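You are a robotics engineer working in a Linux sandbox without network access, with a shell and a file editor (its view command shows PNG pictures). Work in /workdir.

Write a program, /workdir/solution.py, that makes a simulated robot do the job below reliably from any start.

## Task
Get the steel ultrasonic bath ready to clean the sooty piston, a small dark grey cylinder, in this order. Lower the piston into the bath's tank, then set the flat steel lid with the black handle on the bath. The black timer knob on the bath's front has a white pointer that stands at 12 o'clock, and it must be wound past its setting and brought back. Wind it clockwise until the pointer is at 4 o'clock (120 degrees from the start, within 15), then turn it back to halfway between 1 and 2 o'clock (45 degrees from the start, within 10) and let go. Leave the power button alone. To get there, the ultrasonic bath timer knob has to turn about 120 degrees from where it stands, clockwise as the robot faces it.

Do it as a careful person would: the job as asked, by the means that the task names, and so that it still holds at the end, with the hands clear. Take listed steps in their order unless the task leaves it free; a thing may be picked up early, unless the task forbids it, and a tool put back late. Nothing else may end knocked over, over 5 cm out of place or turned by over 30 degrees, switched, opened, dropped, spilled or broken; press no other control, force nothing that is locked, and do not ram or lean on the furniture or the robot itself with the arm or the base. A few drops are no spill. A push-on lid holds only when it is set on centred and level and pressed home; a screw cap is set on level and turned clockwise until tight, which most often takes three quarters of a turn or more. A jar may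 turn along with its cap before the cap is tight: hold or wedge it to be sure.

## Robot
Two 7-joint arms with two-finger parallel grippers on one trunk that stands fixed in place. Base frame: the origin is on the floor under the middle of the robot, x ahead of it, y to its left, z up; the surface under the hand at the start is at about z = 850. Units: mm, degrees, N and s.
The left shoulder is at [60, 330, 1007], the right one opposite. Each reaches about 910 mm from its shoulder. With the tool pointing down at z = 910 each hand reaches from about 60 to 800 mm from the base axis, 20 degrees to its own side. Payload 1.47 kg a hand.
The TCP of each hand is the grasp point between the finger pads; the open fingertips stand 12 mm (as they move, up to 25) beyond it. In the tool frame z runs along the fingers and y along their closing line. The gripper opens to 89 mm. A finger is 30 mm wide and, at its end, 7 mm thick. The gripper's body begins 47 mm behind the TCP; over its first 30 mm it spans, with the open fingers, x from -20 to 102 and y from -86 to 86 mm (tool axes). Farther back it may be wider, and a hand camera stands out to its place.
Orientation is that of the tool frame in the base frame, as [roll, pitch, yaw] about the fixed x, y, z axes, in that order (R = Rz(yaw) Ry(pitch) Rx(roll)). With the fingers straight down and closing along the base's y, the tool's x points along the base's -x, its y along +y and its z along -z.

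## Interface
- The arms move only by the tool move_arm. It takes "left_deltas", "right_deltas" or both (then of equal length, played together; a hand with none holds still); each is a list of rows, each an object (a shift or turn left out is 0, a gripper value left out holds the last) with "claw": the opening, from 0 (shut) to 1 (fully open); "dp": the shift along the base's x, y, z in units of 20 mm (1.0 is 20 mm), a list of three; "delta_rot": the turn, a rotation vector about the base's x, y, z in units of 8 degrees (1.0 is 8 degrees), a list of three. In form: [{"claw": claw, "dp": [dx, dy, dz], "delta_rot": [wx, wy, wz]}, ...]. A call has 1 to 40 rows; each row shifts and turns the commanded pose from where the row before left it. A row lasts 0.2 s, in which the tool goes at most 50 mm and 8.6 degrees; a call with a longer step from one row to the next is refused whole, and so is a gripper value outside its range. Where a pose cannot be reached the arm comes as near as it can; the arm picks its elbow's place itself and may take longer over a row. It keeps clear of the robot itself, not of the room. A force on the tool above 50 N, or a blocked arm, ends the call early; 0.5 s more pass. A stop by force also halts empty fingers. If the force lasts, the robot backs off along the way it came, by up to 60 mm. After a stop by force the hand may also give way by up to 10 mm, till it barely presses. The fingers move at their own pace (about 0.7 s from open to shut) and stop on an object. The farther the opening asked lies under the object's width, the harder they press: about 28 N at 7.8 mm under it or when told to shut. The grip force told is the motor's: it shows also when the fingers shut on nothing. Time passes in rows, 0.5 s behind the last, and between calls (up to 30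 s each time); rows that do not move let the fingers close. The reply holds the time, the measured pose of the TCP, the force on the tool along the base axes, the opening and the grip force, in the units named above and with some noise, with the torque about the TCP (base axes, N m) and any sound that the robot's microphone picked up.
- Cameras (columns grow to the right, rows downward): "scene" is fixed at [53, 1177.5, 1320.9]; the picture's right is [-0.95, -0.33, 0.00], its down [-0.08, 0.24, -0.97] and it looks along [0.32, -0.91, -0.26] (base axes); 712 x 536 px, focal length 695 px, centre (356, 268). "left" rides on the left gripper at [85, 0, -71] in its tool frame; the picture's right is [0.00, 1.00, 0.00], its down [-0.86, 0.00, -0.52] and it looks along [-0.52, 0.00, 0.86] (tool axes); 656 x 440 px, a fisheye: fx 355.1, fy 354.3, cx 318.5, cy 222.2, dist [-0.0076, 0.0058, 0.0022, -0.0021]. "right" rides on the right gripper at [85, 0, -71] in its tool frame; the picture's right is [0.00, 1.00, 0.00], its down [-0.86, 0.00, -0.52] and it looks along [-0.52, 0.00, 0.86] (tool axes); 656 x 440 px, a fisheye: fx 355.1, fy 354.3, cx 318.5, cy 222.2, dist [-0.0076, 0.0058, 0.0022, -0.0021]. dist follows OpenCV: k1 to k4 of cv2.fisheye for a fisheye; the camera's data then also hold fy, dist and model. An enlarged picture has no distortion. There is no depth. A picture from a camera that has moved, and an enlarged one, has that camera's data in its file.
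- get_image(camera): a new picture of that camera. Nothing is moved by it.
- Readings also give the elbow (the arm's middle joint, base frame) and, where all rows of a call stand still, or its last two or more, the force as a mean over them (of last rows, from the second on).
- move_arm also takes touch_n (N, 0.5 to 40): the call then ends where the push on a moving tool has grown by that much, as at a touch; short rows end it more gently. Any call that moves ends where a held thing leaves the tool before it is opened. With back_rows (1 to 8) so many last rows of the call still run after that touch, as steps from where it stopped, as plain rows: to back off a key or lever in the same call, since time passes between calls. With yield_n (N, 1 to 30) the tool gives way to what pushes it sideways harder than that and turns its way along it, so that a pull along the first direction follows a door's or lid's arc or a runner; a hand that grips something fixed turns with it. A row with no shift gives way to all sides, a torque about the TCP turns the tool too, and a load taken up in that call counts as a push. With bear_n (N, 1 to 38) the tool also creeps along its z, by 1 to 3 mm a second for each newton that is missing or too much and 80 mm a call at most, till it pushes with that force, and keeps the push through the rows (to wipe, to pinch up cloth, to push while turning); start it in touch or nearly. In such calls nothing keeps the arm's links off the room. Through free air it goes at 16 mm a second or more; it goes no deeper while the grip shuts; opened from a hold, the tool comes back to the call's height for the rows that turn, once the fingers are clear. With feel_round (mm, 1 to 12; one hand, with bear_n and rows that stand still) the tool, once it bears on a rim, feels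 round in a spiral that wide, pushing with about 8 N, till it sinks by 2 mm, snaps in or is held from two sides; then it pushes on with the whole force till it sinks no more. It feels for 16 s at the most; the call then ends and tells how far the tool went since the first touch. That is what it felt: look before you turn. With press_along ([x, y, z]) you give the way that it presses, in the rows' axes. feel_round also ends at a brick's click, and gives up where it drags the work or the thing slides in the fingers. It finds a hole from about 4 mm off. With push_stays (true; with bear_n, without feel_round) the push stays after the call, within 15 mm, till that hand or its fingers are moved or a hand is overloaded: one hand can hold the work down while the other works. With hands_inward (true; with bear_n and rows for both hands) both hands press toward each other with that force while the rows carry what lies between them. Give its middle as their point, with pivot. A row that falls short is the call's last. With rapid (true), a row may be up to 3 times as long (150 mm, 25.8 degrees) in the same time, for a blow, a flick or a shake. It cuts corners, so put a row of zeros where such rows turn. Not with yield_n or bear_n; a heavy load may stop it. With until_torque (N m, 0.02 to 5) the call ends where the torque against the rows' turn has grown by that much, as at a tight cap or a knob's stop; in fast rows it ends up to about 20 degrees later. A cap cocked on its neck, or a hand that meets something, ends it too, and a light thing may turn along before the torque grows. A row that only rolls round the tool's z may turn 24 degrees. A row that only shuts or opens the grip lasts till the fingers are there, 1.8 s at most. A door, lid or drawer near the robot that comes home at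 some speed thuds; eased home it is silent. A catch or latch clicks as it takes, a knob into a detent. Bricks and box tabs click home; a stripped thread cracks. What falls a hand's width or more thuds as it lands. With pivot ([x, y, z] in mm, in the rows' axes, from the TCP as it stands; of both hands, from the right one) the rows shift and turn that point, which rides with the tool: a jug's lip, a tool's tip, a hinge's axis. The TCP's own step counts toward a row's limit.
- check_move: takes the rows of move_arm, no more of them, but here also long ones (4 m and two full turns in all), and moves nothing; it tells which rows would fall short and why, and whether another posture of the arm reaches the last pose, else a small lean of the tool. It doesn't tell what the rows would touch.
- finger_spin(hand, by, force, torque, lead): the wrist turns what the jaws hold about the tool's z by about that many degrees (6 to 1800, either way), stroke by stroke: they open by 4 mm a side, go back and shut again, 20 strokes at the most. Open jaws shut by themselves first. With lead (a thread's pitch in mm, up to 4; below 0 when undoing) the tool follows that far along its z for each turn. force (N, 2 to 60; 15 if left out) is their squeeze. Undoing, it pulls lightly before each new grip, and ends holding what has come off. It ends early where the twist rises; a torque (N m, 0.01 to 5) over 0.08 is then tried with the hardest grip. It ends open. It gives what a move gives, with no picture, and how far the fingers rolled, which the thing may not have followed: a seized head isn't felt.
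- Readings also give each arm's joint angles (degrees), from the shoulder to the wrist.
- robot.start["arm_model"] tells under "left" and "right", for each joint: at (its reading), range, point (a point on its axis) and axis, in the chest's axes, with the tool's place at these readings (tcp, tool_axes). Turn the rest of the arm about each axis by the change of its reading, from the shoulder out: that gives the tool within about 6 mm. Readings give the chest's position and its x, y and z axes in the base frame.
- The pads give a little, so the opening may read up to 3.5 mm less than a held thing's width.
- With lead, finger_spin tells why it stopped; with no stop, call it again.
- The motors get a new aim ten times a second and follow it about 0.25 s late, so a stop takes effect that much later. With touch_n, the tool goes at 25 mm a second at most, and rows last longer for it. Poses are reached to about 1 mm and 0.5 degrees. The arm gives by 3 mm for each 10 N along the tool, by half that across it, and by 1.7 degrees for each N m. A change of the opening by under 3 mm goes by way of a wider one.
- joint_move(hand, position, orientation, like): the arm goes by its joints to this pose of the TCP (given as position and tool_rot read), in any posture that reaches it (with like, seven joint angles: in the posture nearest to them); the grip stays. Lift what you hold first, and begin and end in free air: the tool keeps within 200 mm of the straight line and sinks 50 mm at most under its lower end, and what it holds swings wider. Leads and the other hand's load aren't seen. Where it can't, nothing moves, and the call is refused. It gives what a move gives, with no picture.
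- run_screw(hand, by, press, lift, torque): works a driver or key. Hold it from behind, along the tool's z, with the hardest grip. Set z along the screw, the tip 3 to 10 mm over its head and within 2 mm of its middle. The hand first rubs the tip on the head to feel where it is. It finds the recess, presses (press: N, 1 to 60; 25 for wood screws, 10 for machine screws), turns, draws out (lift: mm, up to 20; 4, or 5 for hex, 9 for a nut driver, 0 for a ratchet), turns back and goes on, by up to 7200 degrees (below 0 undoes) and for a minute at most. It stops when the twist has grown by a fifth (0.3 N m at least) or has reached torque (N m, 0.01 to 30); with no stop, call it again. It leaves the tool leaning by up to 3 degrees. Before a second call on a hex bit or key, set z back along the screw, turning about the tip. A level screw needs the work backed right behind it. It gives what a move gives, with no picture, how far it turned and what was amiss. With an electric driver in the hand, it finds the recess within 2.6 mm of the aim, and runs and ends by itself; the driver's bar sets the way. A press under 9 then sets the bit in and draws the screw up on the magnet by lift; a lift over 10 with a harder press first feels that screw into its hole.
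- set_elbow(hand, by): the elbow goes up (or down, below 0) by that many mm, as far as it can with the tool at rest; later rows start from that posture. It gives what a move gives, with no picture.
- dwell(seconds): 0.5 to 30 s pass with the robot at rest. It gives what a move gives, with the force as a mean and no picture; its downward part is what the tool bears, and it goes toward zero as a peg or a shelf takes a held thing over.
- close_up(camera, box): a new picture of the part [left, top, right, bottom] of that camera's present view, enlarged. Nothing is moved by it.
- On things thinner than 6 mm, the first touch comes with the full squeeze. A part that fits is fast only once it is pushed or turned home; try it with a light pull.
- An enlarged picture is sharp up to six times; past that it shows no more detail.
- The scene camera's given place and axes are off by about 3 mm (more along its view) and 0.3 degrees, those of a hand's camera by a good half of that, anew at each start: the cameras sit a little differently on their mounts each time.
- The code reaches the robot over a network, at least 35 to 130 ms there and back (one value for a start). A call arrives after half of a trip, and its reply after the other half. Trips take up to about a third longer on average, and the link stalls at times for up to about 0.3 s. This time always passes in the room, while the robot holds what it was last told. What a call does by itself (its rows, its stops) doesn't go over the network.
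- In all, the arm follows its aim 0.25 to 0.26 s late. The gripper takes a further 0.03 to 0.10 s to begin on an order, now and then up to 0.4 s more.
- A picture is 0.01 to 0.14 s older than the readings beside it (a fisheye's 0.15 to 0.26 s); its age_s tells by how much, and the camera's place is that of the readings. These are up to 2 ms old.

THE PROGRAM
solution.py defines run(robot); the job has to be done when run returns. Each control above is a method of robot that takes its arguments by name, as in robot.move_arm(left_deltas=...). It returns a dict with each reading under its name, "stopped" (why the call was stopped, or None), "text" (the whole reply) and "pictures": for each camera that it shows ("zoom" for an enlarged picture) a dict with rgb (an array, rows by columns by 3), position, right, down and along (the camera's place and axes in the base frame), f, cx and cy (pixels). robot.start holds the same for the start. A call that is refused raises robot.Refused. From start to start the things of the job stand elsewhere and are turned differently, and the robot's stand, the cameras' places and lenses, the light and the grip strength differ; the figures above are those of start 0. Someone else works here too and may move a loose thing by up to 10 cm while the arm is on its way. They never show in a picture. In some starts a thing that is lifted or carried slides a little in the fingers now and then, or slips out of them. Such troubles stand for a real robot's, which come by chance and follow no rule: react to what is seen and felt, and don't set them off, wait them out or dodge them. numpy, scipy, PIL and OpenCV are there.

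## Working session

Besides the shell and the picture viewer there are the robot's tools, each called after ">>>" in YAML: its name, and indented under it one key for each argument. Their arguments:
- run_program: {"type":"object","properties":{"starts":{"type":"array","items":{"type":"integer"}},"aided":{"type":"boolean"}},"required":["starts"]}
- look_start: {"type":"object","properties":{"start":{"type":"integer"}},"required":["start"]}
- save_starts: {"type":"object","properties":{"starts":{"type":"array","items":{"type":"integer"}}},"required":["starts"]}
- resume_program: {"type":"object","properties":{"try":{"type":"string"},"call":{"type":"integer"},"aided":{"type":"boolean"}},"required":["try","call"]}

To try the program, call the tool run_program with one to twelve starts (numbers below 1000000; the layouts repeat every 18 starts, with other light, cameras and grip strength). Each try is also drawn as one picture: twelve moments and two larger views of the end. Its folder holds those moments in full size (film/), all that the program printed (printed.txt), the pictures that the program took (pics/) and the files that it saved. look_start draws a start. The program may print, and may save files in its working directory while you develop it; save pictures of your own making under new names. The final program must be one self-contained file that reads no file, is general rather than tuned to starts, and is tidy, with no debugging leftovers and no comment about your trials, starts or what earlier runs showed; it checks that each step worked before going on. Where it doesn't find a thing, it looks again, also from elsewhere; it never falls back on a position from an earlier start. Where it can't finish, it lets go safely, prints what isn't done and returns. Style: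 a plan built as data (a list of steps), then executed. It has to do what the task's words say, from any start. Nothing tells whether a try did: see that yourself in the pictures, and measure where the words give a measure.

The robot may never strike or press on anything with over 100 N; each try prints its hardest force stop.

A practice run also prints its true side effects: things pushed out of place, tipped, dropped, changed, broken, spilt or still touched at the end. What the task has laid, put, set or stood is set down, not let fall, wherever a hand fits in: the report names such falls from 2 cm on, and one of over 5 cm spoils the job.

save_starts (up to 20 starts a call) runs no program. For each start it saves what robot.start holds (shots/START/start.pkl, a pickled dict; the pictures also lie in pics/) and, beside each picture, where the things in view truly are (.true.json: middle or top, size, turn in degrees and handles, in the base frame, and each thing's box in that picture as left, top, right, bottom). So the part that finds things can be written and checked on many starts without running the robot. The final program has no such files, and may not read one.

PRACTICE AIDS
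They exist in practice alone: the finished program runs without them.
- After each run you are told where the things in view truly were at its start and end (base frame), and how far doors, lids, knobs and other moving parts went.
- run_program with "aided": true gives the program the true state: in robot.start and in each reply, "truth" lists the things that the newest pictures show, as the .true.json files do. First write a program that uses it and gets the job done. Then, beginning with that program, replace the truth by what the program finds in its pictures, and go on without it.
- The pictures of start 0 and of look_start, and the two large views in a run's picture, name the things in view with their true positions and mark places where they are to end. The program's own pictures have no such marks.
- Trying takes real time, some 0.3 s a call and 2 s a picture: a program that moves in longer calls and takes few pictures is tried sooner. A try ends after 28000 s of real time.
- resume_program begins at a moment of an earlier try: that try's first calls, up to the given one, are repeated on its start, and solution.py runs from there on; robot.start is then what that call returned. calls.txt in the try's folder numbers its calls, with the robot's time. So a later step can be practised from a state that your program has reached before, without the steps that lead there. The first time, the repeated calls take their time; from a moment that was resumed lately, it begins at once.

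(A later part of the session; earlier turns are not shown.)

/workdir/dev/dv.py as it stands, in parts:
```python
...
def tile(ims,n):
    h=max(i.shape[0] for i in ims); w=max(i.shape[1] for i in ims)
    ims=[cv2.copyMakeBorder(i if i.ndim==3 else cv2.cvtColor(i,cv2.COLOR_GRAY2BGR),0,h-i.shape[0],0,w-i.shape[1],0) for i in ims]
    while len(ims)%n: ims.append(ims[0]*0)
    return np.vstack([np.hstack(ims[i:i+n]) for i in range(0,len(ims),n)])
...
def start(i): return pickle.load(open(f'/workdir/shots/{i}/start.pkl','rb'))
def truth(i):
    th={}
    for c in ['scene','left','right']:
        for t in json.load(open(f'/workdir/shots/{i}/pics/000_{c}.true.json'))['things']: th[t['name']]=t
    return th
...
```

View /workdir/pics/a.png

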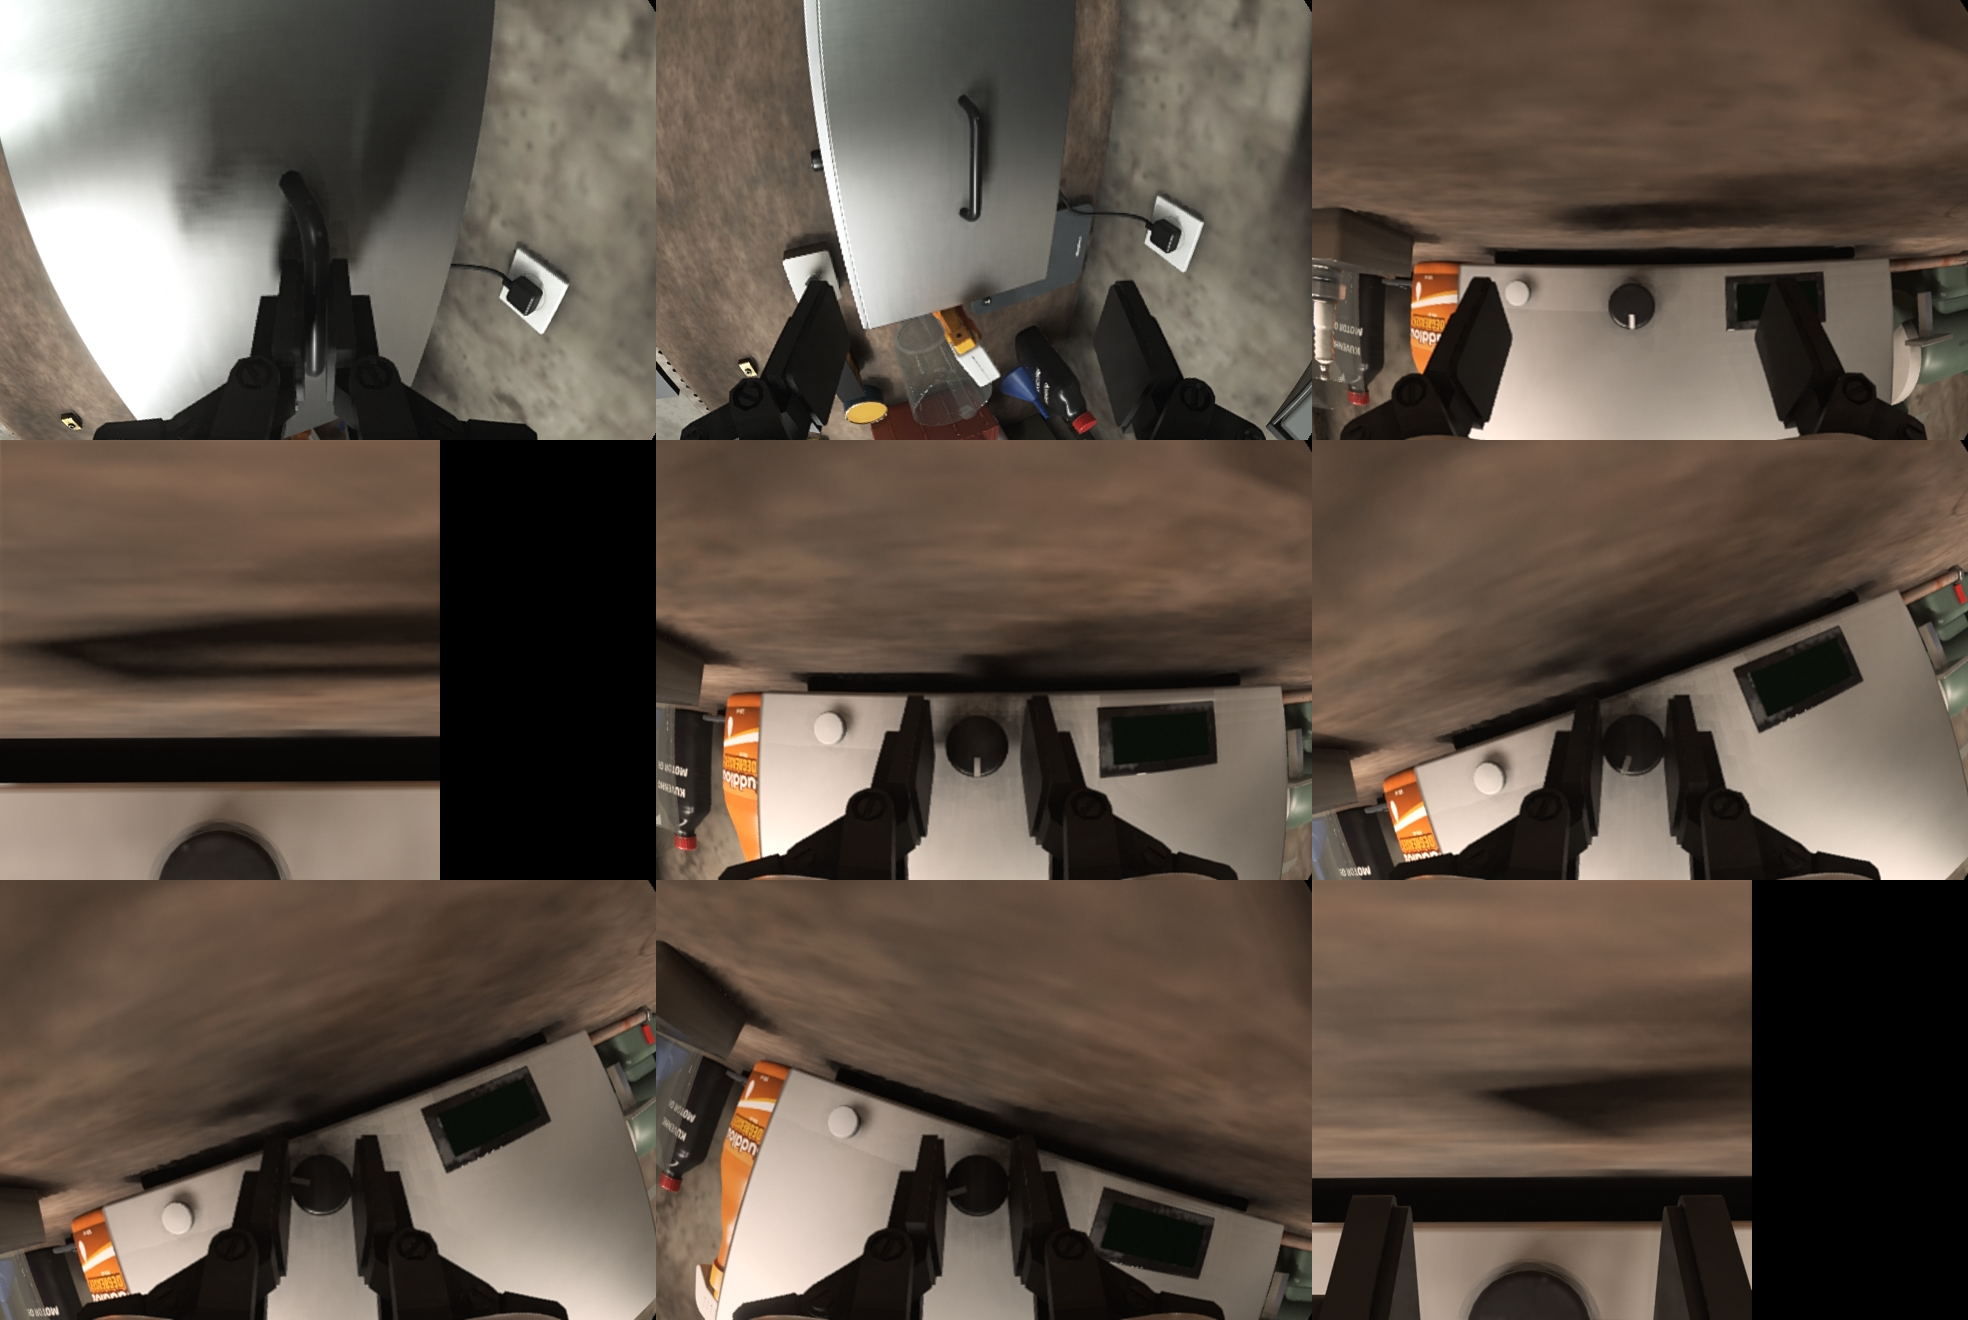

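```bash
cd /workdir; ls; ls dev runs shots; cat dev/p0_head.py
```

```text
dev
mont.py
pics
runs
shots
solution.py
start0
summ.py
dev:
base.py
dv.py
e1.py
e2.py
e3.py
p0_head.py
p2_hand.py
p3_plan.py
t_kin.py
t_plan.py

runs:
002_start10
003_start0
004_start0
005_start0
006_start10
006_start3
006_start4

shots:
0
1
10
11
12
13
14
15
16
17
2
3
4
5
6
7
8
9
"""Ready the ultrasonic bath: piston into the tank, lid on, timer wound and brought back.

Lengths are in mm and angles in degrees. A pose is a 4 x 4 matrix in the base frame.
"""
from collections import namedtuple
from itertools import product

import cv2
import numpy as np
from scipy import fft, ndimage
from scipy.spatial.transform import Rotation

BENCH = 850.0

# The bath's frame: origin in the middle of the rim, x from the front to the back, z up.
BATH_HEIGHT = 180.0
BATH_HALF = np.array([88.0, 135.0])
TANK_HALF = np.array([60.0, 107.0])
TANK_DEPTH = 120.0
KNOB_AT = np.array([-88.0, -34.0, -148.0])
KNOB_RADIUS, KNOB_LENGTH = 11.0, 16.0

# The lid's frame: origin in the middle of its underside, y along the handle.
LID_HALF = np.array([84.0, 131.0])
LID_THICK = 3.0
BAR_HEIGHT, BAR_RADIUS, BAR_HALF = 26.5, 4.0, 38.0

# The piston's frame: origin in its middle, z along its axis.
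PISTON_RADIUS, PISTON_HEIGHT = 20.0, 47.0

FULL_OPENING = 89.0
ELBOW_STRAIGHT = 22.0
HANDS = ("left", "right")


class Trouble(Exception):
    """A step did not work out; the text says what was seen or felt."""


# ---------------------------------------------------------------- geometry

def shift(x=0.0, y=0.0, z=0.0):
    pose = np.eye(4)
    pose[:3, 3] = x, y, z
    return pose


def turn(axis, degrees):
    pose = np.eye(4)
    pose[:3, :3] = Rotation.from_euler(axis, degrees, degrees=True).as_matrix()
    return pose


def placed(x, y, z, yaw):
    return shift(x, y, z) @ turn("z", yaw)


def downward(lean=0.0):
    """Fingers down, camera on the +x side; a lean swings the fingertips toward +x."""
    return turn("y", -lean) @ turn("x", 180)


def carry(pose, points):
    """Points of a pose's own frame in the outer frame; poses may be stacked."""
    return points @ np.swapaxes(pose[..., :3, :3], -1, -2) + pose[..., None, :3, 3]


def heading(vector):
    return float(np.degrees(np.arctan2(vector[1], vector[0])))


def wrapped(angle, period=360.0):
    return (angle + period / 2) % period - period / 2


def difference(start, end):
    """The shift and the rotation vector that take one pose to another."""
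    spin = Rotation.from_matrix(end[:3, :3] @ start[:3, :3].T).as_rotvec(degrees=True)
    return end[:3, 3] - start[:3, 3], spin


def subdivided(route, step, step_degrees):
    """The poses along a route, after its first, in steps no longer than those given."""
    poses = []
    for start, end in zip(route, route[1:]):
        move, spin = difference(start, end)
        count = int(np.ceil(max(np.linalg.norm(move) / step, np.linalg.norm(spin) / step_degrees, 1e-6)))
        for part in np.arange(1, count + 1) / count:
            pose = shift(*(start[:3, 3] + part * move))
            pose[:3, :3] = Rotation.from_rotvec(part * spin, degrees=True).as_matrix() @ start[:3, :3]
            poses.append(pose)
    return poses


def box_points(xs, ys, zs, spacing=12.0):
    """Points on the edges of a box."""
    axes = [np.linspace(low, high, 2 + int(abs(high - low) / spacing)) for low, high in (xs, ys, zs)]
    grid = np.stack(np.meshgrid(*axes), -1).reshape(-1, 3)
    on_side = sum(np.isin(grid[:, i], (axis[0], axis[-1])) for i, axis in enumerate(axes))
    return grid[on_side >= 2]


def fingertip(opening):
    """How far the fingertips stand beyond the TCP."""
    return 25.0 - 13.0 * (opening / FULL_OPENING) ** 2.6


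def finger_points(opening):
    tip, half = fingertip(opening), opening / 2
    one = np.vstack([box_points((-15.5, 15.5), (half, half + 7), (tip - 10, tip)),
                     box_points((-10, 10), (half, half + 14), (tip - 55, tip - 10))])
    return np.vstack([one, one * (1, -1, 1)])


def hand_points(opening):
    """The outline of the gripper, its camera and the wrist in the tool frame."""
    knuckle, back = 54 + 0.39 * opening, -38 - 0.3 * opening
    return np.vstack([
        finger_points(opening),
        box_points((-8, 8), (-knuckle, knuckle), (back - 10, back + 5)),
        box_points((-22, 22), (-51, 51), (-70, -47)),
        box_points((-29, 29), (-51, 51), (-120, -85)),
        box_points((-38, 38), (-48, 48), (-250, -135), 30),
        box_points((-53, -30), (-16, 16), (-116, -80), 5),
        carry(shift(85, 0, -71) @ turn("y", -31), box_points((-13, 13), (-14, 14), (-26, 0))),
    ])


def bath_gap(points):
    """The distance from points in the bath's frame to the bath's walls and rim."""
    side, up = np.abs(points[..., :2]), points[..., 2]
    outside = np.linalg.norm(np.maximum(side - BATH_HALF, 0), axis=-1) + np.minimum((side - BATH_HALF).max(-1), 0)
    across = np.maximum(outside, (TANK_HALF - side).min(-1))
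    return np.where((up > 0) & (across > 0), np.hypot(up, across), np.maximum(up, across))


# ---------------------------------------------------------------- kinematics

class Arm:
    """One arm's joints, for judging routes before they are driven."""

    def __init__(self, start, name):
        model = start["arm_model"][name]
        chest = np.array(start["chest axes"])
        origin = np.array(start["chest position"])
        self.at = np.array(model["at"])
        self.low, self.high = np.array(model["range"]).T
        self.low[3] = ELBOW_STRAIGHT
        self.points = np.array(model["point"]) @ chest + origin
        self.axes = np.array(model["axis"]) @ chest
        self.axes /= np.linalg.norm(self.axes, axis=1, keepdims=True)
        self.tool = shift(*(np.array(model["tcp"]) @ chest + origin))
        self.tool[:3, :3] = Rotation.from_matrix((np.array(model["tool_axes"]) @ chest).T).as_matrix()
        self.shoulder = self.points[0]

    def bearing(self, point):
        return heading(point[:2] - self.shoulder[:2])

    def forward(self, joints):
        """Tool poses and Jacobians (metres, radians) for a stack of joint angles."""
        chain = np.tile(np.eye(4), (len(joints), 1, 1))
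        points, axes = [], []
        for point, axis, change in zip(self.points, self.axes, (joints - self.at).T):
            points.append(chain[:, :3, :3] @ point + chain[:, :3, 3])
            axes.append(chain[:, :3, :3] @ axis)
            link = np.tile(np.eye(4), (len(joints), 1, 1))
            link[:, :3, :3] = Rotation.from_rotvec(np.outer(change, axis), degrees=True).as_matrix()
            link[:, :3, 3] = point - link[:, :3, :3] @ point
            chain = chain @ link
        tool = chain @ self.tool
        points, axes = np.stack(points, 1), np.stack(axes, 1)
        linear = np.cross(axes, tool[:, None, :3, 3] - points) / 1000
        return tool, np.concatenate([linear, axes], 2).transpose(0, 2, 1)

    def solve(self, joints, targets, rounds):
        """Damped least squares from the joints given, easing off the joints' limits."""
        for left in range(rounds, -1, -1):
            tool, jacobian = self.forward(joints)
            spin = Rotation.from_matrix(targets[:, :3, :3] @ tool[:, :3, :3].transpose(0, 2, 1)).as_rotvec()
            error = np.hstack([(targets[:, :3, 3] - tool[:, :3, 3]) / 1000, spin])
            if not left:
                return joints, np.linalg.norm(error * (1000, 1000, 1000, 300, 300, 300), axis=1)
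            inverse = jacobian.transpose(0, 2, 1) @ np.linalg.inv(
                jacobian @ jacobian.transpose(0, 2, 1) + 1e-4 * np.eye(6))
            ease = 0.2 * (np.maximum(self.low + 35 - joints, 0) - np.maximum(joints - self.high + 35, 0))
            wish = np.radians(ease)[..., None] * (left > 1)
            step = np.degrees(wish + inverse @ (error[..., None] - jacobian @ wish))[..., 0]
            step /= np.maximum(np.abs(step).max(1, keepdims=True) / 15, 1)
            joints = np.clip(joints + step, self.low, self.high)

    def postures(self, poses, swing):
        """Elbow-up joint angles for each pose, the elbow swung aside by about the angle given."""
        bearings = [self.bearing(pose[:3, 3] - 150 * pose[:3, 2]) for pose in poses]
        joints = np.tile([0.0, -10, 0, 95, 0, 80, 0], (len(poses), 1))
        joints[:, 0] = (np.array(bearings) + swing) * np.sign(self.axes[0, 2])
        joints[:, 2] = -swing * np.sign(self.axes[0, 2])
        joints[:, 1] -= abs(swing) / 3
        tools, _ = self.forward(joints)
        own = tools[:, :3, :3].transpose(0, 2, 1) @ poses[:, :3, :3]
        roll = np.degrees(np.arctan2(own[:, 1, 0] - own[:, 0, 1], own[:, 0, 0] + own[:, 1, 1]))
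        joints[:, 6] = np.clip(roll * np.sign(self.axes[6] @ self.tool[:3, 2]), -160, 160)
        return self.solve(joints, poses, 25)[0]

    def follow(self, routes):
        """For each route: the best joints to begin it with, and the least margin to a joint's limit on it."""
        paths = [[route[0]] + subdivided(route, 50, 15) for route in routes]
        length = max(map(len, paths))
        paths = np.array([path + path[-1:] * (length - len(path)) for path in paths])
        swings = (0, -60, 60)
        first = np.vstack([self.postures(paths[:, 0], swing) for swing in swings])
        joints, margin = first, np.full(len(first), np.inf)
        for targets in np.tile(paths, (len(swings), 1, 1, 1)).transpose(1, 0, 2, 3):
            joints, miss = self.solve(joints, targets, 4)
            room = np.minimum(joints - self.low, self.high - joints).min(1)
            margin = np.minimum(margin, np.where(miss < 2, room, -miss))
        margin, first = margin.reshape(len(swings), -1), first.reshape(len(swings), -1, 7)
        best, each = (np.minimum(margin, 25) - np.abs(swings)[:, None] / 20).argmax(0), np.arange(len(routes))
        return first[best, each], margin[best, each]
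```

```bash
cd /workdir/dev; cat p2_hand.py p3_plan.py e3.py dv.py
```

```text
# ---------------------------------------------------------------- driving a hand

class Hand(Arm):
    """One arm as it is driven: its commanded pose, its readings and its camera."""

    def __init__(self, robot, name):
        super().__init__(robot.start, name)
        self.robot, self.name = robot, name
        self.camera_error = np.zeros(3)
        self.parked = False
        self.read(robot.start)
        self.aim = self.pose

    def read(self, reply):
        self.pose = shift(*reply[self.name + "_position"])
        self.pose[:3, :3] = Rotation.from_euler("xyz", reply[self.name + "_tool_rot"], degrees=True).as_matrix()
        self.force = np.array(reply[self.name + "_contact_force"])
        self.opening = reply[self.name + "_grip_width"]
        self.joints = np.array(reply[self.name + "_joint angles"])

    def rows(self, route, step, step_degrees):
        poses = [self.aim] + subdivided([self.aim, *route], step, step_degrees)
        steps = (difference(*pair) for pair in zip(poses, poses[1:]))
        return [{"dp": (move / 20).tolist(), "delta_rot": (spin / 8).tolist()} for move, spin in steps]

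    def play(self, rows, **options):
        """Run rows; return why they were stopped, or None."""
        self.parked = False
        for first in range(0, len(rows), 40):
            reply = self.robot.move_arm(**{self.name + "_deltas": rows[first:first + 40]}, **options)
            self.read(reply)
            trace(self, reply, len(rows), options)  # DEV
            if reply["stopped"]:
                self.aim = self.pose
                return reply["stopped"]
        return None

    def move(self, *route, step=40.0, step_degrees=8.0):
        """Go through free air and come to rest at the route's end."""
        stopped = self.play(self.rows(route, step, step_degrees) + [{}, {}])
        if stopped:
            raise Trouble(f"the {self.name} hand was stopped: {stopped}")
        self.aim = route[-1]
        miss, twist = map(np.linalg.norm, difference(self.pose, self.aim))
        if miss > 8 or twist > 4:
            self.aim = self.pose
            raise Trouble(f"the {self.name} hand fell short by {miss:.0f} mm and {twist:.0f} degrees")

    def feel(self, *route, force=5.0, step=4.0):
        """Go slowly along a route; tell whether a touch ended it."""
        if self.play(self.rows(route, step, 3.0), touch_n=force):
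            return True
        self.aim = route[-1]
        return False

    def grip(self, opening):
        self.play([{"claw": opening / FULL_OPENING}])

    def rest(self):
        """Stand still for a moment and return the mean force."""
        self.read(self.robot.dwell(seconds=0.6))
        return self.force

    def can_drive(self, route):
        reply = self.robot.check_move(**{self.name + "_deltas": self.rows(route, 1000, 90)})
        print("   check:", reply["text"])  # DEV
        return "would fall short" not in reply["text"]

    def swing_to(self, pose, joints):
        """Go to a pose in free air, in the posture nearest to the joint angles given."""
        angles = Rotation.from_matrix(pose[:3, :3]).as_euler("xyz", degrees=True)
        try:
            reply = self.robot.joint_move(hand=self.name, position=pose[:3, 3].tolist(),
                                          orientation=angles.tolist(), like=joints.tolist())
        except self.robot.Refused as refusal:
            raise Trouble(f"the {self.name} arm found no way: {refusal}")
        self.parked = False
        self.read(reply)
        trace(self, reply, 'joint', joints.round())  # DEV
        self.aim = self.pose
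        if reply["stopped"]:
            raise Trouble(f"the {self.name} arm was stopped: {reply['stopped']}")

    def park(self):
        """Draw the hand back beside the robot, out of the other one's way."""
        if self.parked:
            return
        side = np.sign(self.shoulder[1])
        inward, outward = (self.shoulder[:2] + offset for offset in ((300, -60 * side), (110, 300 * side)))
        yaw = heading(self.pose[:2, 0]) - self.bearing(self.pose[:3, 3])
        if abs(self.joints[6]) > 100 or self.pose[2, 2] > -0.95:
            yaw = 0.0
        route = [placed(*spot, BENCH + 300, self.bearing(spot) + yaw) @ downward() for spot in (inward, outward)]
        joints, _ = self.follow([route])
        self.swing_to(route[0], joints[0])
        self.move(route[1], step=50)
        self.parked = True

# ---------------------------------------------------------------- choosing grasps

Way = namedtuple("Way", "hand poses clearance cost")
READY_HEIGHT = BENCH + 290


def raised(pose, by):
    return shift(z=by) @ pose


def ready_above(pose):
    return raised(pose, max(READY_HEIGHT - pose[2, 3], 0))


def gap_to_bath(bath, poses, points):
    return bath_gap(carry(np.linalg.inv(bath) @ np.array(poses), points)).min()


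def ranked(ways):
    """The ways that the arms can follow, best first, each with the joints to begin it with."""
    rated = []
    for hand in {way.hand for way in ways}:
        own = [way for way in ways if way.hand is hand and way.clearance > 2]
        if not own:
            continue
        for way, joints, margin in zip(own, *hand.follow([list(way.poses.values()) for way in own])):
            if margin > 2:
                score = np.sqrt(min(margin / 25, 1)) + np.sqrt(min(way.clearance / 12, 1)) - way.cost
                rated.append((score, way, joints, margin))
    rated.sort(key=lambda entry: -entry[0])
    for e in rated[:3]: print("   way", e[1].hand.name, getattr(e[1].poses, "tag", ""), "score %.2f clear %.1f margin %.0f" % (e[0], e[1].clearance, e[3]), e[2].round())  # DEV
    return [(way, joints) for _, way, joints, _ in rated]


class Tagged(dict): pass  # DEV
def tagged(tag, **poses):  # DEV
    t = Tagged(poses); t.tag = tag; return t  # DEV


def tank_spot(bath, hand, grasp, height):
    """Where on the tank's floor a thing held by this grasp leaves the most room, and that room."""
    points = carry(grasp, hand_points(54))
    facing = wrapped(hand.bearing(bath[:3, 3]) - heading(bath[:3, 0]))
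    spots = np.array([placed(x, y, height - TANK_DEPTH, yaw) for x, y, yaw in product(
        range(14, 37, 2), (-15, 0, 15), (0, facing / 2, facing, facing * 1.5))])
    room = np.minimum(bath_gap(carry(spots, points)).min(1), TANK_HALF[0] - PISTON_RADIUS - spots[:, 0, 3])
    reach = np.linalg.norm((bath @ spots)[:, :2, 3] - hand.shoulder[:2], axis=1)
    best = np.argmax(room - 0.02 * reach - 0.05 * np.abs(spots[:, 1, 3]))
    return spots[best], room[best]


def piston_ways(hands, bath, piston):
    ways = []
    for hand, (lean, depth) in product(hands, ((13, 25), (17, 24), (21, 21), (24, 18))):
        grasp = shift(z=PISTON_HEIGHT / 2 - depth) @ downward(lean) @ shift(lean / 2.2, 0, -fingertip(40))
        spot, room = tank_spot(bath, hand, grasp, PISTON_HEIGHT / 2)
        yaw = heading(spot[:3, 0])
        over = PISTON_HEIGHT / 2 + 25
        put = bath @ spot @ grasp
        for aside in (0, -45, 45, -90, 90, -135, 135):
            take = placed(*piston[:3, 3], hand.bearing(piston[:3, 3]) + aside) @ grasp
            poses = tagged((lean, aside, spot[:3, 3], round(yaw)),
                ready=ready_above(take), hover=raised(take, 75), take=take,
                lift=raised(take, bath[2, 3] + over - piston[2, 3]),
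                front=bath @ placed(-150, 0, over, yaw) @ grasp,
                over=bath @ placed(-12, spot[1, 3], over, yaw) @ turn("y", -6) @ grasp,
                inside=put @ shift(z=-40), put=put)
            points = hand_points(66)
            clearance = min(room, gap_to_bath(bath, [take], points) / 2)
            back = carry(np.linalg.inv(bath) @ take, points)[:, 0].max()
            cost = lean / 100 + abs(aside) / 900 + 0.5 * (back > -BATH_HALF[0] - 15)
            ways.append(Way(hand, poses, clearance, cost))
    return ways


def lid_grasp(side, tip, lean):
    """The deepest grasp of the handle that keeps the fingers off the plate, in the lid's frame."""
    grasp = shift(z=BAR_HEIGHT) @ turn("y", -tip) @ turn("z", side) @ downward(lean)
    lowest = carry(grasp, finger_points(HANDLE_OPENING))[:, 2].min()
    return grasp @ shift(z=(LID_THICK + 3.5 - lowest) / grasp[2, 2])


HANDLE_OPENING = 24.0


def lid_ways(hands, bath, lid):
    ways = []
    for hand, flip, side, (tip, lean) in product(
            hands, (0, 180), (-90, 90), ((0, 0), (14, 0), (24, 0), (24, 12), (24, -12), (32, 0), (32, 12), (32, -12))):
        grasp = lid_grasp(side, tip, lean)
        lying = lid @ turn("z", flip)
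        take = lying @ grasp
        away = lid[:2, 3] - min((other.shoulder[:2] for other in hands), key=lambda s: np.linalg.norm(lid[:2, 3] - s))
        away *= max(340 / np.linalg.norm(away) - 1, 0)
        hover = take @ shift(z=-110)
        poses = tagged((flip, side, tip, lean),
            ready=ready_above(hover), hover=hover, take=take, clear=raised(take, 25),
            lift=shift(*away, max(bath[2, 3] + 30 - lid[2, 3], 25)) @ take,
            front=bath @ shift(-210, 25, 30) @ grasp, over=bath @ shift(0, 25, 30) @ grasp,
            put=bath @ grasp)
        clearance = gap_to_bath(bath, [take, hover], hand_points(HANDLE_OPENING))
        swing = abs(wrapped(heading(lying[:3, 0]) - heading(bath[:3, 0])))
        ways.append(Way(hand, poses, clearance, tip / 100 + abs(lean) / 100 + swing / 900))
    return ways


KNOB_OPENING = 2 * KNOB_RADIUS + 10
STROKE = 44.0


def knob_grasp(roll, pitch):
    """The grasp of the knob, in its frame, that keeps the fingers off the bath's front and the bench."""
    grasp = downward(90 - pitch) @ turn("z", roll)
    fingers = carry(grasp, finger_points(2 * KNOB_RADIUS))
    return shift(-3.5 - fingers[:, 0].max(), 0, -18 - fingers[:, 2].min()) @ grasp


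def knob_ways(hands, bath):
    ways = []
    knob = bath @ shift(*KNOB_AT)
    for hand, (roll, pitch, cost) in product(
            hands, ((180, 45, 0.0), (180, 52, 0.0), (180, 59, 0.05), (0, 36, 0.3), (0, 28, 0.3))):
        grasp = knob_grasp(roll, pitch)
        look = knob @ shift(-45 if roll else -80) @ grasp
        poses = tagged((roll, pitch),
            ready=ready_above(knob @ shift(-100) @ grasp), look=look, take=knob @ grasp,
            back=knob @ turn("x", -STROKE / 2) @ grasp, forth=knob @ turn("x", STROKE / 2) @ grasp)
        ways.append(Way(hand, poses, 12, cost))
    return ways

def trace(h, reply, n, opt):
    print(f"{reply['time']:6.1f} {h.name[0]} {n} {opt or '' if not isinstance(opt,np.ndarray) else opt} p{h.pose[:3,3]} F{h.force} M{reply[h.name+'_moment']} w{h.opening} g{reply[h.name+'_gripper_force']} q{h.joints.round()} {reply['stopped'] or ''} {[ (k,v) for k,v in reply.items() if 'sound' in k or 'heard' in k]}")
import pickle
def snap(robot,h,name,box=None):
    r=robot.get_image(camera=h.name) if box is None else robot.close_up(camera=h.name,box=box)
    p=r['pictures'][h.name if box is None else 'zoom']
    pickle.dump({'pic':p,'pose':h.pose,'opening':h.opening,'truth':r.get('truth')},open(name+'.pkl','wb'))
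    return {t['name']:t for t in r['truth']}
def begin(hands,ways):
    for way,joints in ranked(ways)[:6]:
        for o in hands:
            if o is not way.hand: o.park()
        way.hand.swing_to(way.poses['ready'],joints)
        if way.hand.can_drive(list(way.poses.values())): return way.hand,way.poses
    raise Trouble('no way')
def run(robot):
    np.set_printoptions(precision=1,suppress=True,linewidth=200)
    T={t['name']:t for t in robot.start['truth']}
    hands=[Hand(robot,n) for n in HANDS]
    t=T['ultrasonic bath']; bath=placed(*t['centre'][:2],1030,t['yaw']+90)
    piston=shift(*T['sooty piston']['centre'][:2],873.5)
    h,P=begin(hands,piston_ways(hands,bath,piston))
    h.move(P['hover']); print(snap(robot,h,'p_hover').get('sooty piston'))
    h.grip(66); h.move(raised(P['take'],35)); print('touch',h.feel(P['take'],step=5)); snap(robot,h,'p_take')
    h.grip(0); print(h.rest())
    h.move(P['lift'],step=30); print(h.rest()); print(snap(robot,h,'p_lift').get('sooty piston'))
    h.move(P['front'],P['over'],step=30); snap(robot,h,'p_over')
    print('touch',h.feel(P['inside'],P['put']@shift(z=-8),step=5))
    print('touch',h.feel(P['put'],raised(P['put'],-10),force=3,step=1.5), h.pose[:3,3]-P['put'][:3,3]); print(h.rest())
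    h.grip(54); print(snap(robot,h,'p_put').get('sooty piston'))
    h.move(P['inside'],P['over'],step=15); h.grip(89); print(snap(robot,h,'p_after').get('sooty piston'))
    h.move(raised(P['front'],50))
    t=T['bath lid']; lid=placed(*t['centre'][:2],850,t['yaw']+90)
    h,P=begin(hands,lid_ways(hands,bath,lid))
    h.move(P['hover']); print(snap(robot,h,'l_hover').get('bath lid'))
    h.grip(HANDLE_OPENING); h.move(P['take']@shift(z=-30)); print('touch',h.feel(P['take'],step=4)); snap(robot,h,'l_take')
    h.grip(0); print(h.rest())
    h.move(P['clear'],step=10);print(h.rest()); print(snap(robot,h,'l_clear').get('bath lid'))
    h.move(P['lift'],P['front'],step=25,step_degrees=6); print(snap(robot,h,'l_front').get('bath lid'))
    h.move(P['over'],step=20); print(snap(robot,h,'l_over').get('bath lid'))
    print('touch',h.feel(raised(P['over'],-22),raised(P['put'],8),force=3))
    print('touch',h.feel(raised(P['put'],-10),force=5,step=1.5), h.pose[:3,3]-P['put'][:3,3]); print(h.rest())
    h.grip(HANDLE_OPENING); h.move(h.aim@shift(z=-40),step=15); h.grip(89); h.move(P['put']@shift(z=-120)); print(snap(robot,h,'l_after').get('bath lid'))
    h.move(raised(P['front'],70))
    h,P=begin(hands,knob_ways(hands,bath))
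    h.move(P['look']); snap(robot,h,'k_look'); snap(robot,h,'k_lookz',[240,140,400,300])
    h.grip(KNOB_OPENING); print('touch',h.feel(P['take'],step=4)); snap(robot,h,'k_take')
    knob=bath@shift(*KNOB_AT); g=np.linalg.inv(knob)@P['take']
    at=lambda a:knob@turn('x',a)@g
    arc=lambda a,b:[at(x) for x in np.linspace(a,b,int(abs(b-a)/4)+2)[1:]]
    a=0
    for d in (40,40,40,-37.5,-37.5):
        h.move(*arc(a,-d/2)); h.grip(0); print('grip',h.rest())
        h.move(*arc(-d/2,d/2)); a=d/2; print(snap(robot,h,f'k_{robot.dwell(seconds=.5)["time"]:.0f}').get('ultrasonic bath timer knob',{}).get('now'))
        h.grip(KNOB_OPENING)
    h.move(*arc(a,0),P['look'],step=10); print(snap(robot,h,'k_endz',[240,140,400,300]).get('ultrasonic bath timer knob'))
    h.move(P['ready']); h.park()
import numpy as np, cv2, pickle
from scipy.spatial.transform import Rotation as Rot
def project(p,P):
    d=np.asarray(P,float)-p['position']; x,y,z=d@p['right'],d@p['down'],d@p['along']
    if p.get('model')=='fisheye':
        r=np.hypot(x,y)+1e-9; t=np.arctan2(r,z); k=p['dist']; td=t*(1+k[0]*t**2+k[1]*t**4+k[2]*t**6+k[3]*t**8)
        return np.stack([p['f']*x/r*td+p['cx'],p['fy']*y/r*td+p['cy']],-1)
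    return np.stack([p['f']*x/z+p['cx'],p['f']*y/z+p['cy']],-1)
def ortho(p,o,u,v,ur,vr,s=2,grid=20,gain=1,gamma=1,off=0.0):
    a=np.arange(ur[0],ur[1],1/s); b=np.arange(vr[0],vr[1],1/s)
    P=np.asarray(o,float)+a[None,:,None]*np.asarray(u,float)+b[:,None,None]*np.asarray(v,float)
    uv=(project(p,P)+off).astype(np.float32)
    im=cv2.remap(p['rgb'][...,::-1].copy(),uv[...,0],uv[...,1],cv2.INTER_CUBIC)
    im=np.clip(255*(im/255.)**gamma*gain,0,255).astype(np.uint8)
    if grid:
        ov=im.copy()
        for g in range(-1000,1000,grid):
            if ur[0]<=g<ur[1]: x=int((g-ur[0])*s); cv2.line(ov,(x,0),(x,9999),(0,255,0),1); cv2.putText(im,str(g),(x+1,10),0,.35,(0,255,255));cv2.putText(ov,str(g),(x+1,10),0,.35,(0,255,255))
            if vr[0]<=g<vr[1]: y=int((g-vr[0])*s); cv2.line(ov,(0,y),(9999,y),(0,255,0),1); cv2.putText(im,str(g),(0,y-1),0,.35,(0,255,255));cv2.putText(ov,str(g),(0,y-1),0,.35,(0,255,255))
        im=cv2.addWeighted(im,.75,ov,.25,0)
    return im
def tile(ims,n):
    h=max(i.shape[0] for i in ims); w=max(i.shape[1] for i in ims)
    ims=[cv2.copyMakeBorder(i if i.ndim==3 else cv2.cvtColor(i,cv2.COLOR_GRAY2BGR),0,h-i.shape[0],0,w-i.shape[1],0) for i in ims]
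    while len(ims)%n: ims.append(ims[0]*0)
    return np.vstack([np.hstack(ims[i:i+n]) for i in range(0,len(ims),n)])
def L(run,n): return pickle.load(open(f'/workdir/runs/{run}/{n}.pkl','rb'))
import json
def start(i): return pickle.load(open(f'/workdir/shots/{i}/start.pkl','rb'))
def truth(i):
    th={}
    for c in ['scene','left','right']:
        for t in json.load(open(f'/workdir/shots/{i}/pics/000_{c}.true.json'))['things']: th[t['name']]=t
    return th
def bathframe(i):
    t=truth(i)['ultrasonic bath']; y=np.radians(t['yaw']+90)
    return np.array(t['centre'][:2]+[0.]),np.array([np.cos(y),np.sin(y),0]),np.array([-np.sin(y),np.cos(y),0])
def ray(p,u,v):
    x=(u-p['cx'])/p['f']; y=(v-p['cy'])/p.get('fy',p['f'])
    if p.get('model')=='fisheye':
        r=np.hypot(x,y); d=np.array([np.sin(r)*x/r,np.sin(r)*y/r,np.cos(r)])
    else: d=np.array([x,y,1.])
    d=d@np.array([p['right'],p['down'],p['along']]); return d/np.linalg.norm(d)
def tri(obs):
    A=np.zeros((3,3));b=np.zeros(3)
    for o,d in obs:
        M=np.eye(3)-np.outer(d,d);A+=M;b+=M@o
    return np.linalg.solve(A,b)
```

```bash
cd /workdir/dev; cat > m1.py <<'E'
from dv import *
ims=[]
for i in [0,3,4,7,10,13]:
    s=start(i)
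    for c in ['left','right','scene']:
        ims.append(cv2.resize(s['pictures'][c]['rgb'][...,::-1],(560,376)))
cv2.imwrite('/workdir/pics/m1.png',tile(ims,3))
s=start(0); print({k:(v if k!='rgb' else v.shape) for k,v in s['pictures']['left'].items()}); print(s.keys())
print(json.dumps(truth(0),indent=0)[:200])
for k,v in truth(0).items(): print(k,{a:b for a,b in v.items() if a not in('name','box')})
E
python m1.py
```

```text
{'position': array([ 233.8,  228.3, 1342.6]), 'right': array([ 3.5e-03,  1.0e+00, -2.0e-04]), 'down': array([ 0.8551, -0.0028,  0.5185]), 'along': array([ 0.5185, -0.002 , -0.8551]), 'f': 355.1, 'cx': 318.5, 'cy': 222.2, 'fy': 354.3, 'dist': array([-0.0076,  0.0058,  0.0022, -0.0021]), 'model': 'fisheye', 'age_s': 0.163, 'rgb': (440, 656, 3)}
dict_keys(['stopped', 'text', 'time', 'left_position', 'left_tool_rot', 'left_contact_force', 'left_moment', 'left_grip_width', 'left_gripper_force', 'left_joint angles', 'left_elbow', 'right_position', 'right_tool_rot', 'right_contact_force', 'right_moment', 'right_grip_width', 'right_gripper_force', 'right_joint angles', 'right_elbow', 'chest position', 'chest axes', 'pictures', 'arm_model'])
{
"sooty piston": {
"name": "sooty piston",
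"centre": [
229.0,
7.0,
873.0
],
"size": [
40.0,
40.0,
47.0
],
"yaw": 47.0,
"tilt": 0,
"foot_top_z": [
850.0,
897.0
],
"box": [
355,
12,
396,
50
]
},
"bath 
sooty piston {'centre': [229.0, 7.0, 873.0], 'size': [40.0, 40.0, 47.0], 'yaw': 47.0, 'tilt': 0, 'foot_top_z': [850.0, 897.0]}
bath lid {'centre': [325.0, 492.0, 866.0], 'size': [262.0, 168.0, 31.0], 'yaw': -105.0, 'tilt': 0, 'foot_top_z': [850.0, 881.0], 'handles': [[325.0, 492.0, 876.0]]}
ultrasonic bath {'centre': [650.0, 160.0, 940.0], 'size': [270.0, 176.0, 180.0], 'yaw': -90.0, 'tilt': 0, 'foot_top_z': [850.0, 1030.0]}
ultrasonic bath timer knob {'centre': [553.0, 126.0, 882.0], 'handles': [[552.0, 126.0, 882.0]], 'moves': 'turns', 'axis': [1.0, 0.0, 0.0], 'pivot': [562.0, 126.0, 882.0], 'now': 0.0, 'shut_open': [0.0, 270.0]}
degreaser bottle trigger {'centre': [640.0, 9.0, 1030.0], 'handles': [[637.0, 15.0, 1025.0]], 'moves': 'turns', 'axis': [-0.94, -0.34, 0.0], 'pivot': [641.0, 5.0, 1053.0], 'now': -0.0, 'shut_open': [0.0, 20.0]}
new spark plug {'centre': [510.0, -30.0, 894.0], 'size': [23.0, 20.0, 74.0], 'yaw': -90.0, 'tilt': 0, 'foot_top_z': [858.0, 931.0]}
brass jet block {'centre': [350.0, -180.0, 858.0], 'size': [34.0, 22.0, 17.0], 'yaw': -90.0, 'tilt': 0, 'foot_top_z': [850.0, 867.0]}
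spark plug stand {'centre': [510.0, -30.0, 861.0], 'size': [80.0, 60.0, 22.0], 'yaw': -90.0, 'tilt': 0, 'foot_top_z': [850.0, 872.0]}
new air filter {'centre': [500.0, -200.0, 877.0], 'size': [122.0, 44.0, 54.0], 'yaw': -86.0, 'tilt': 0, 'foot_top_z': [850.0, 904.0]}
ultrasonic bath power button {'centre': [559.0, 65.0, 876.0], 'handles': [[557.0, 65.0, 876.0]], 'moves': 'slides', 'axis': [1.0, 0.0, 0.0], 'now': -0.0, 'shut_open': [0.0, 2.0]}
degreaser bottle {'centre': [650.0, -20.0, 962.0], 'size': [99.0, 52.0, 225.0], 'yaw': -70.0, 'tilt': 0, 'foot_top_z': [850.0, 1075.0]}
```

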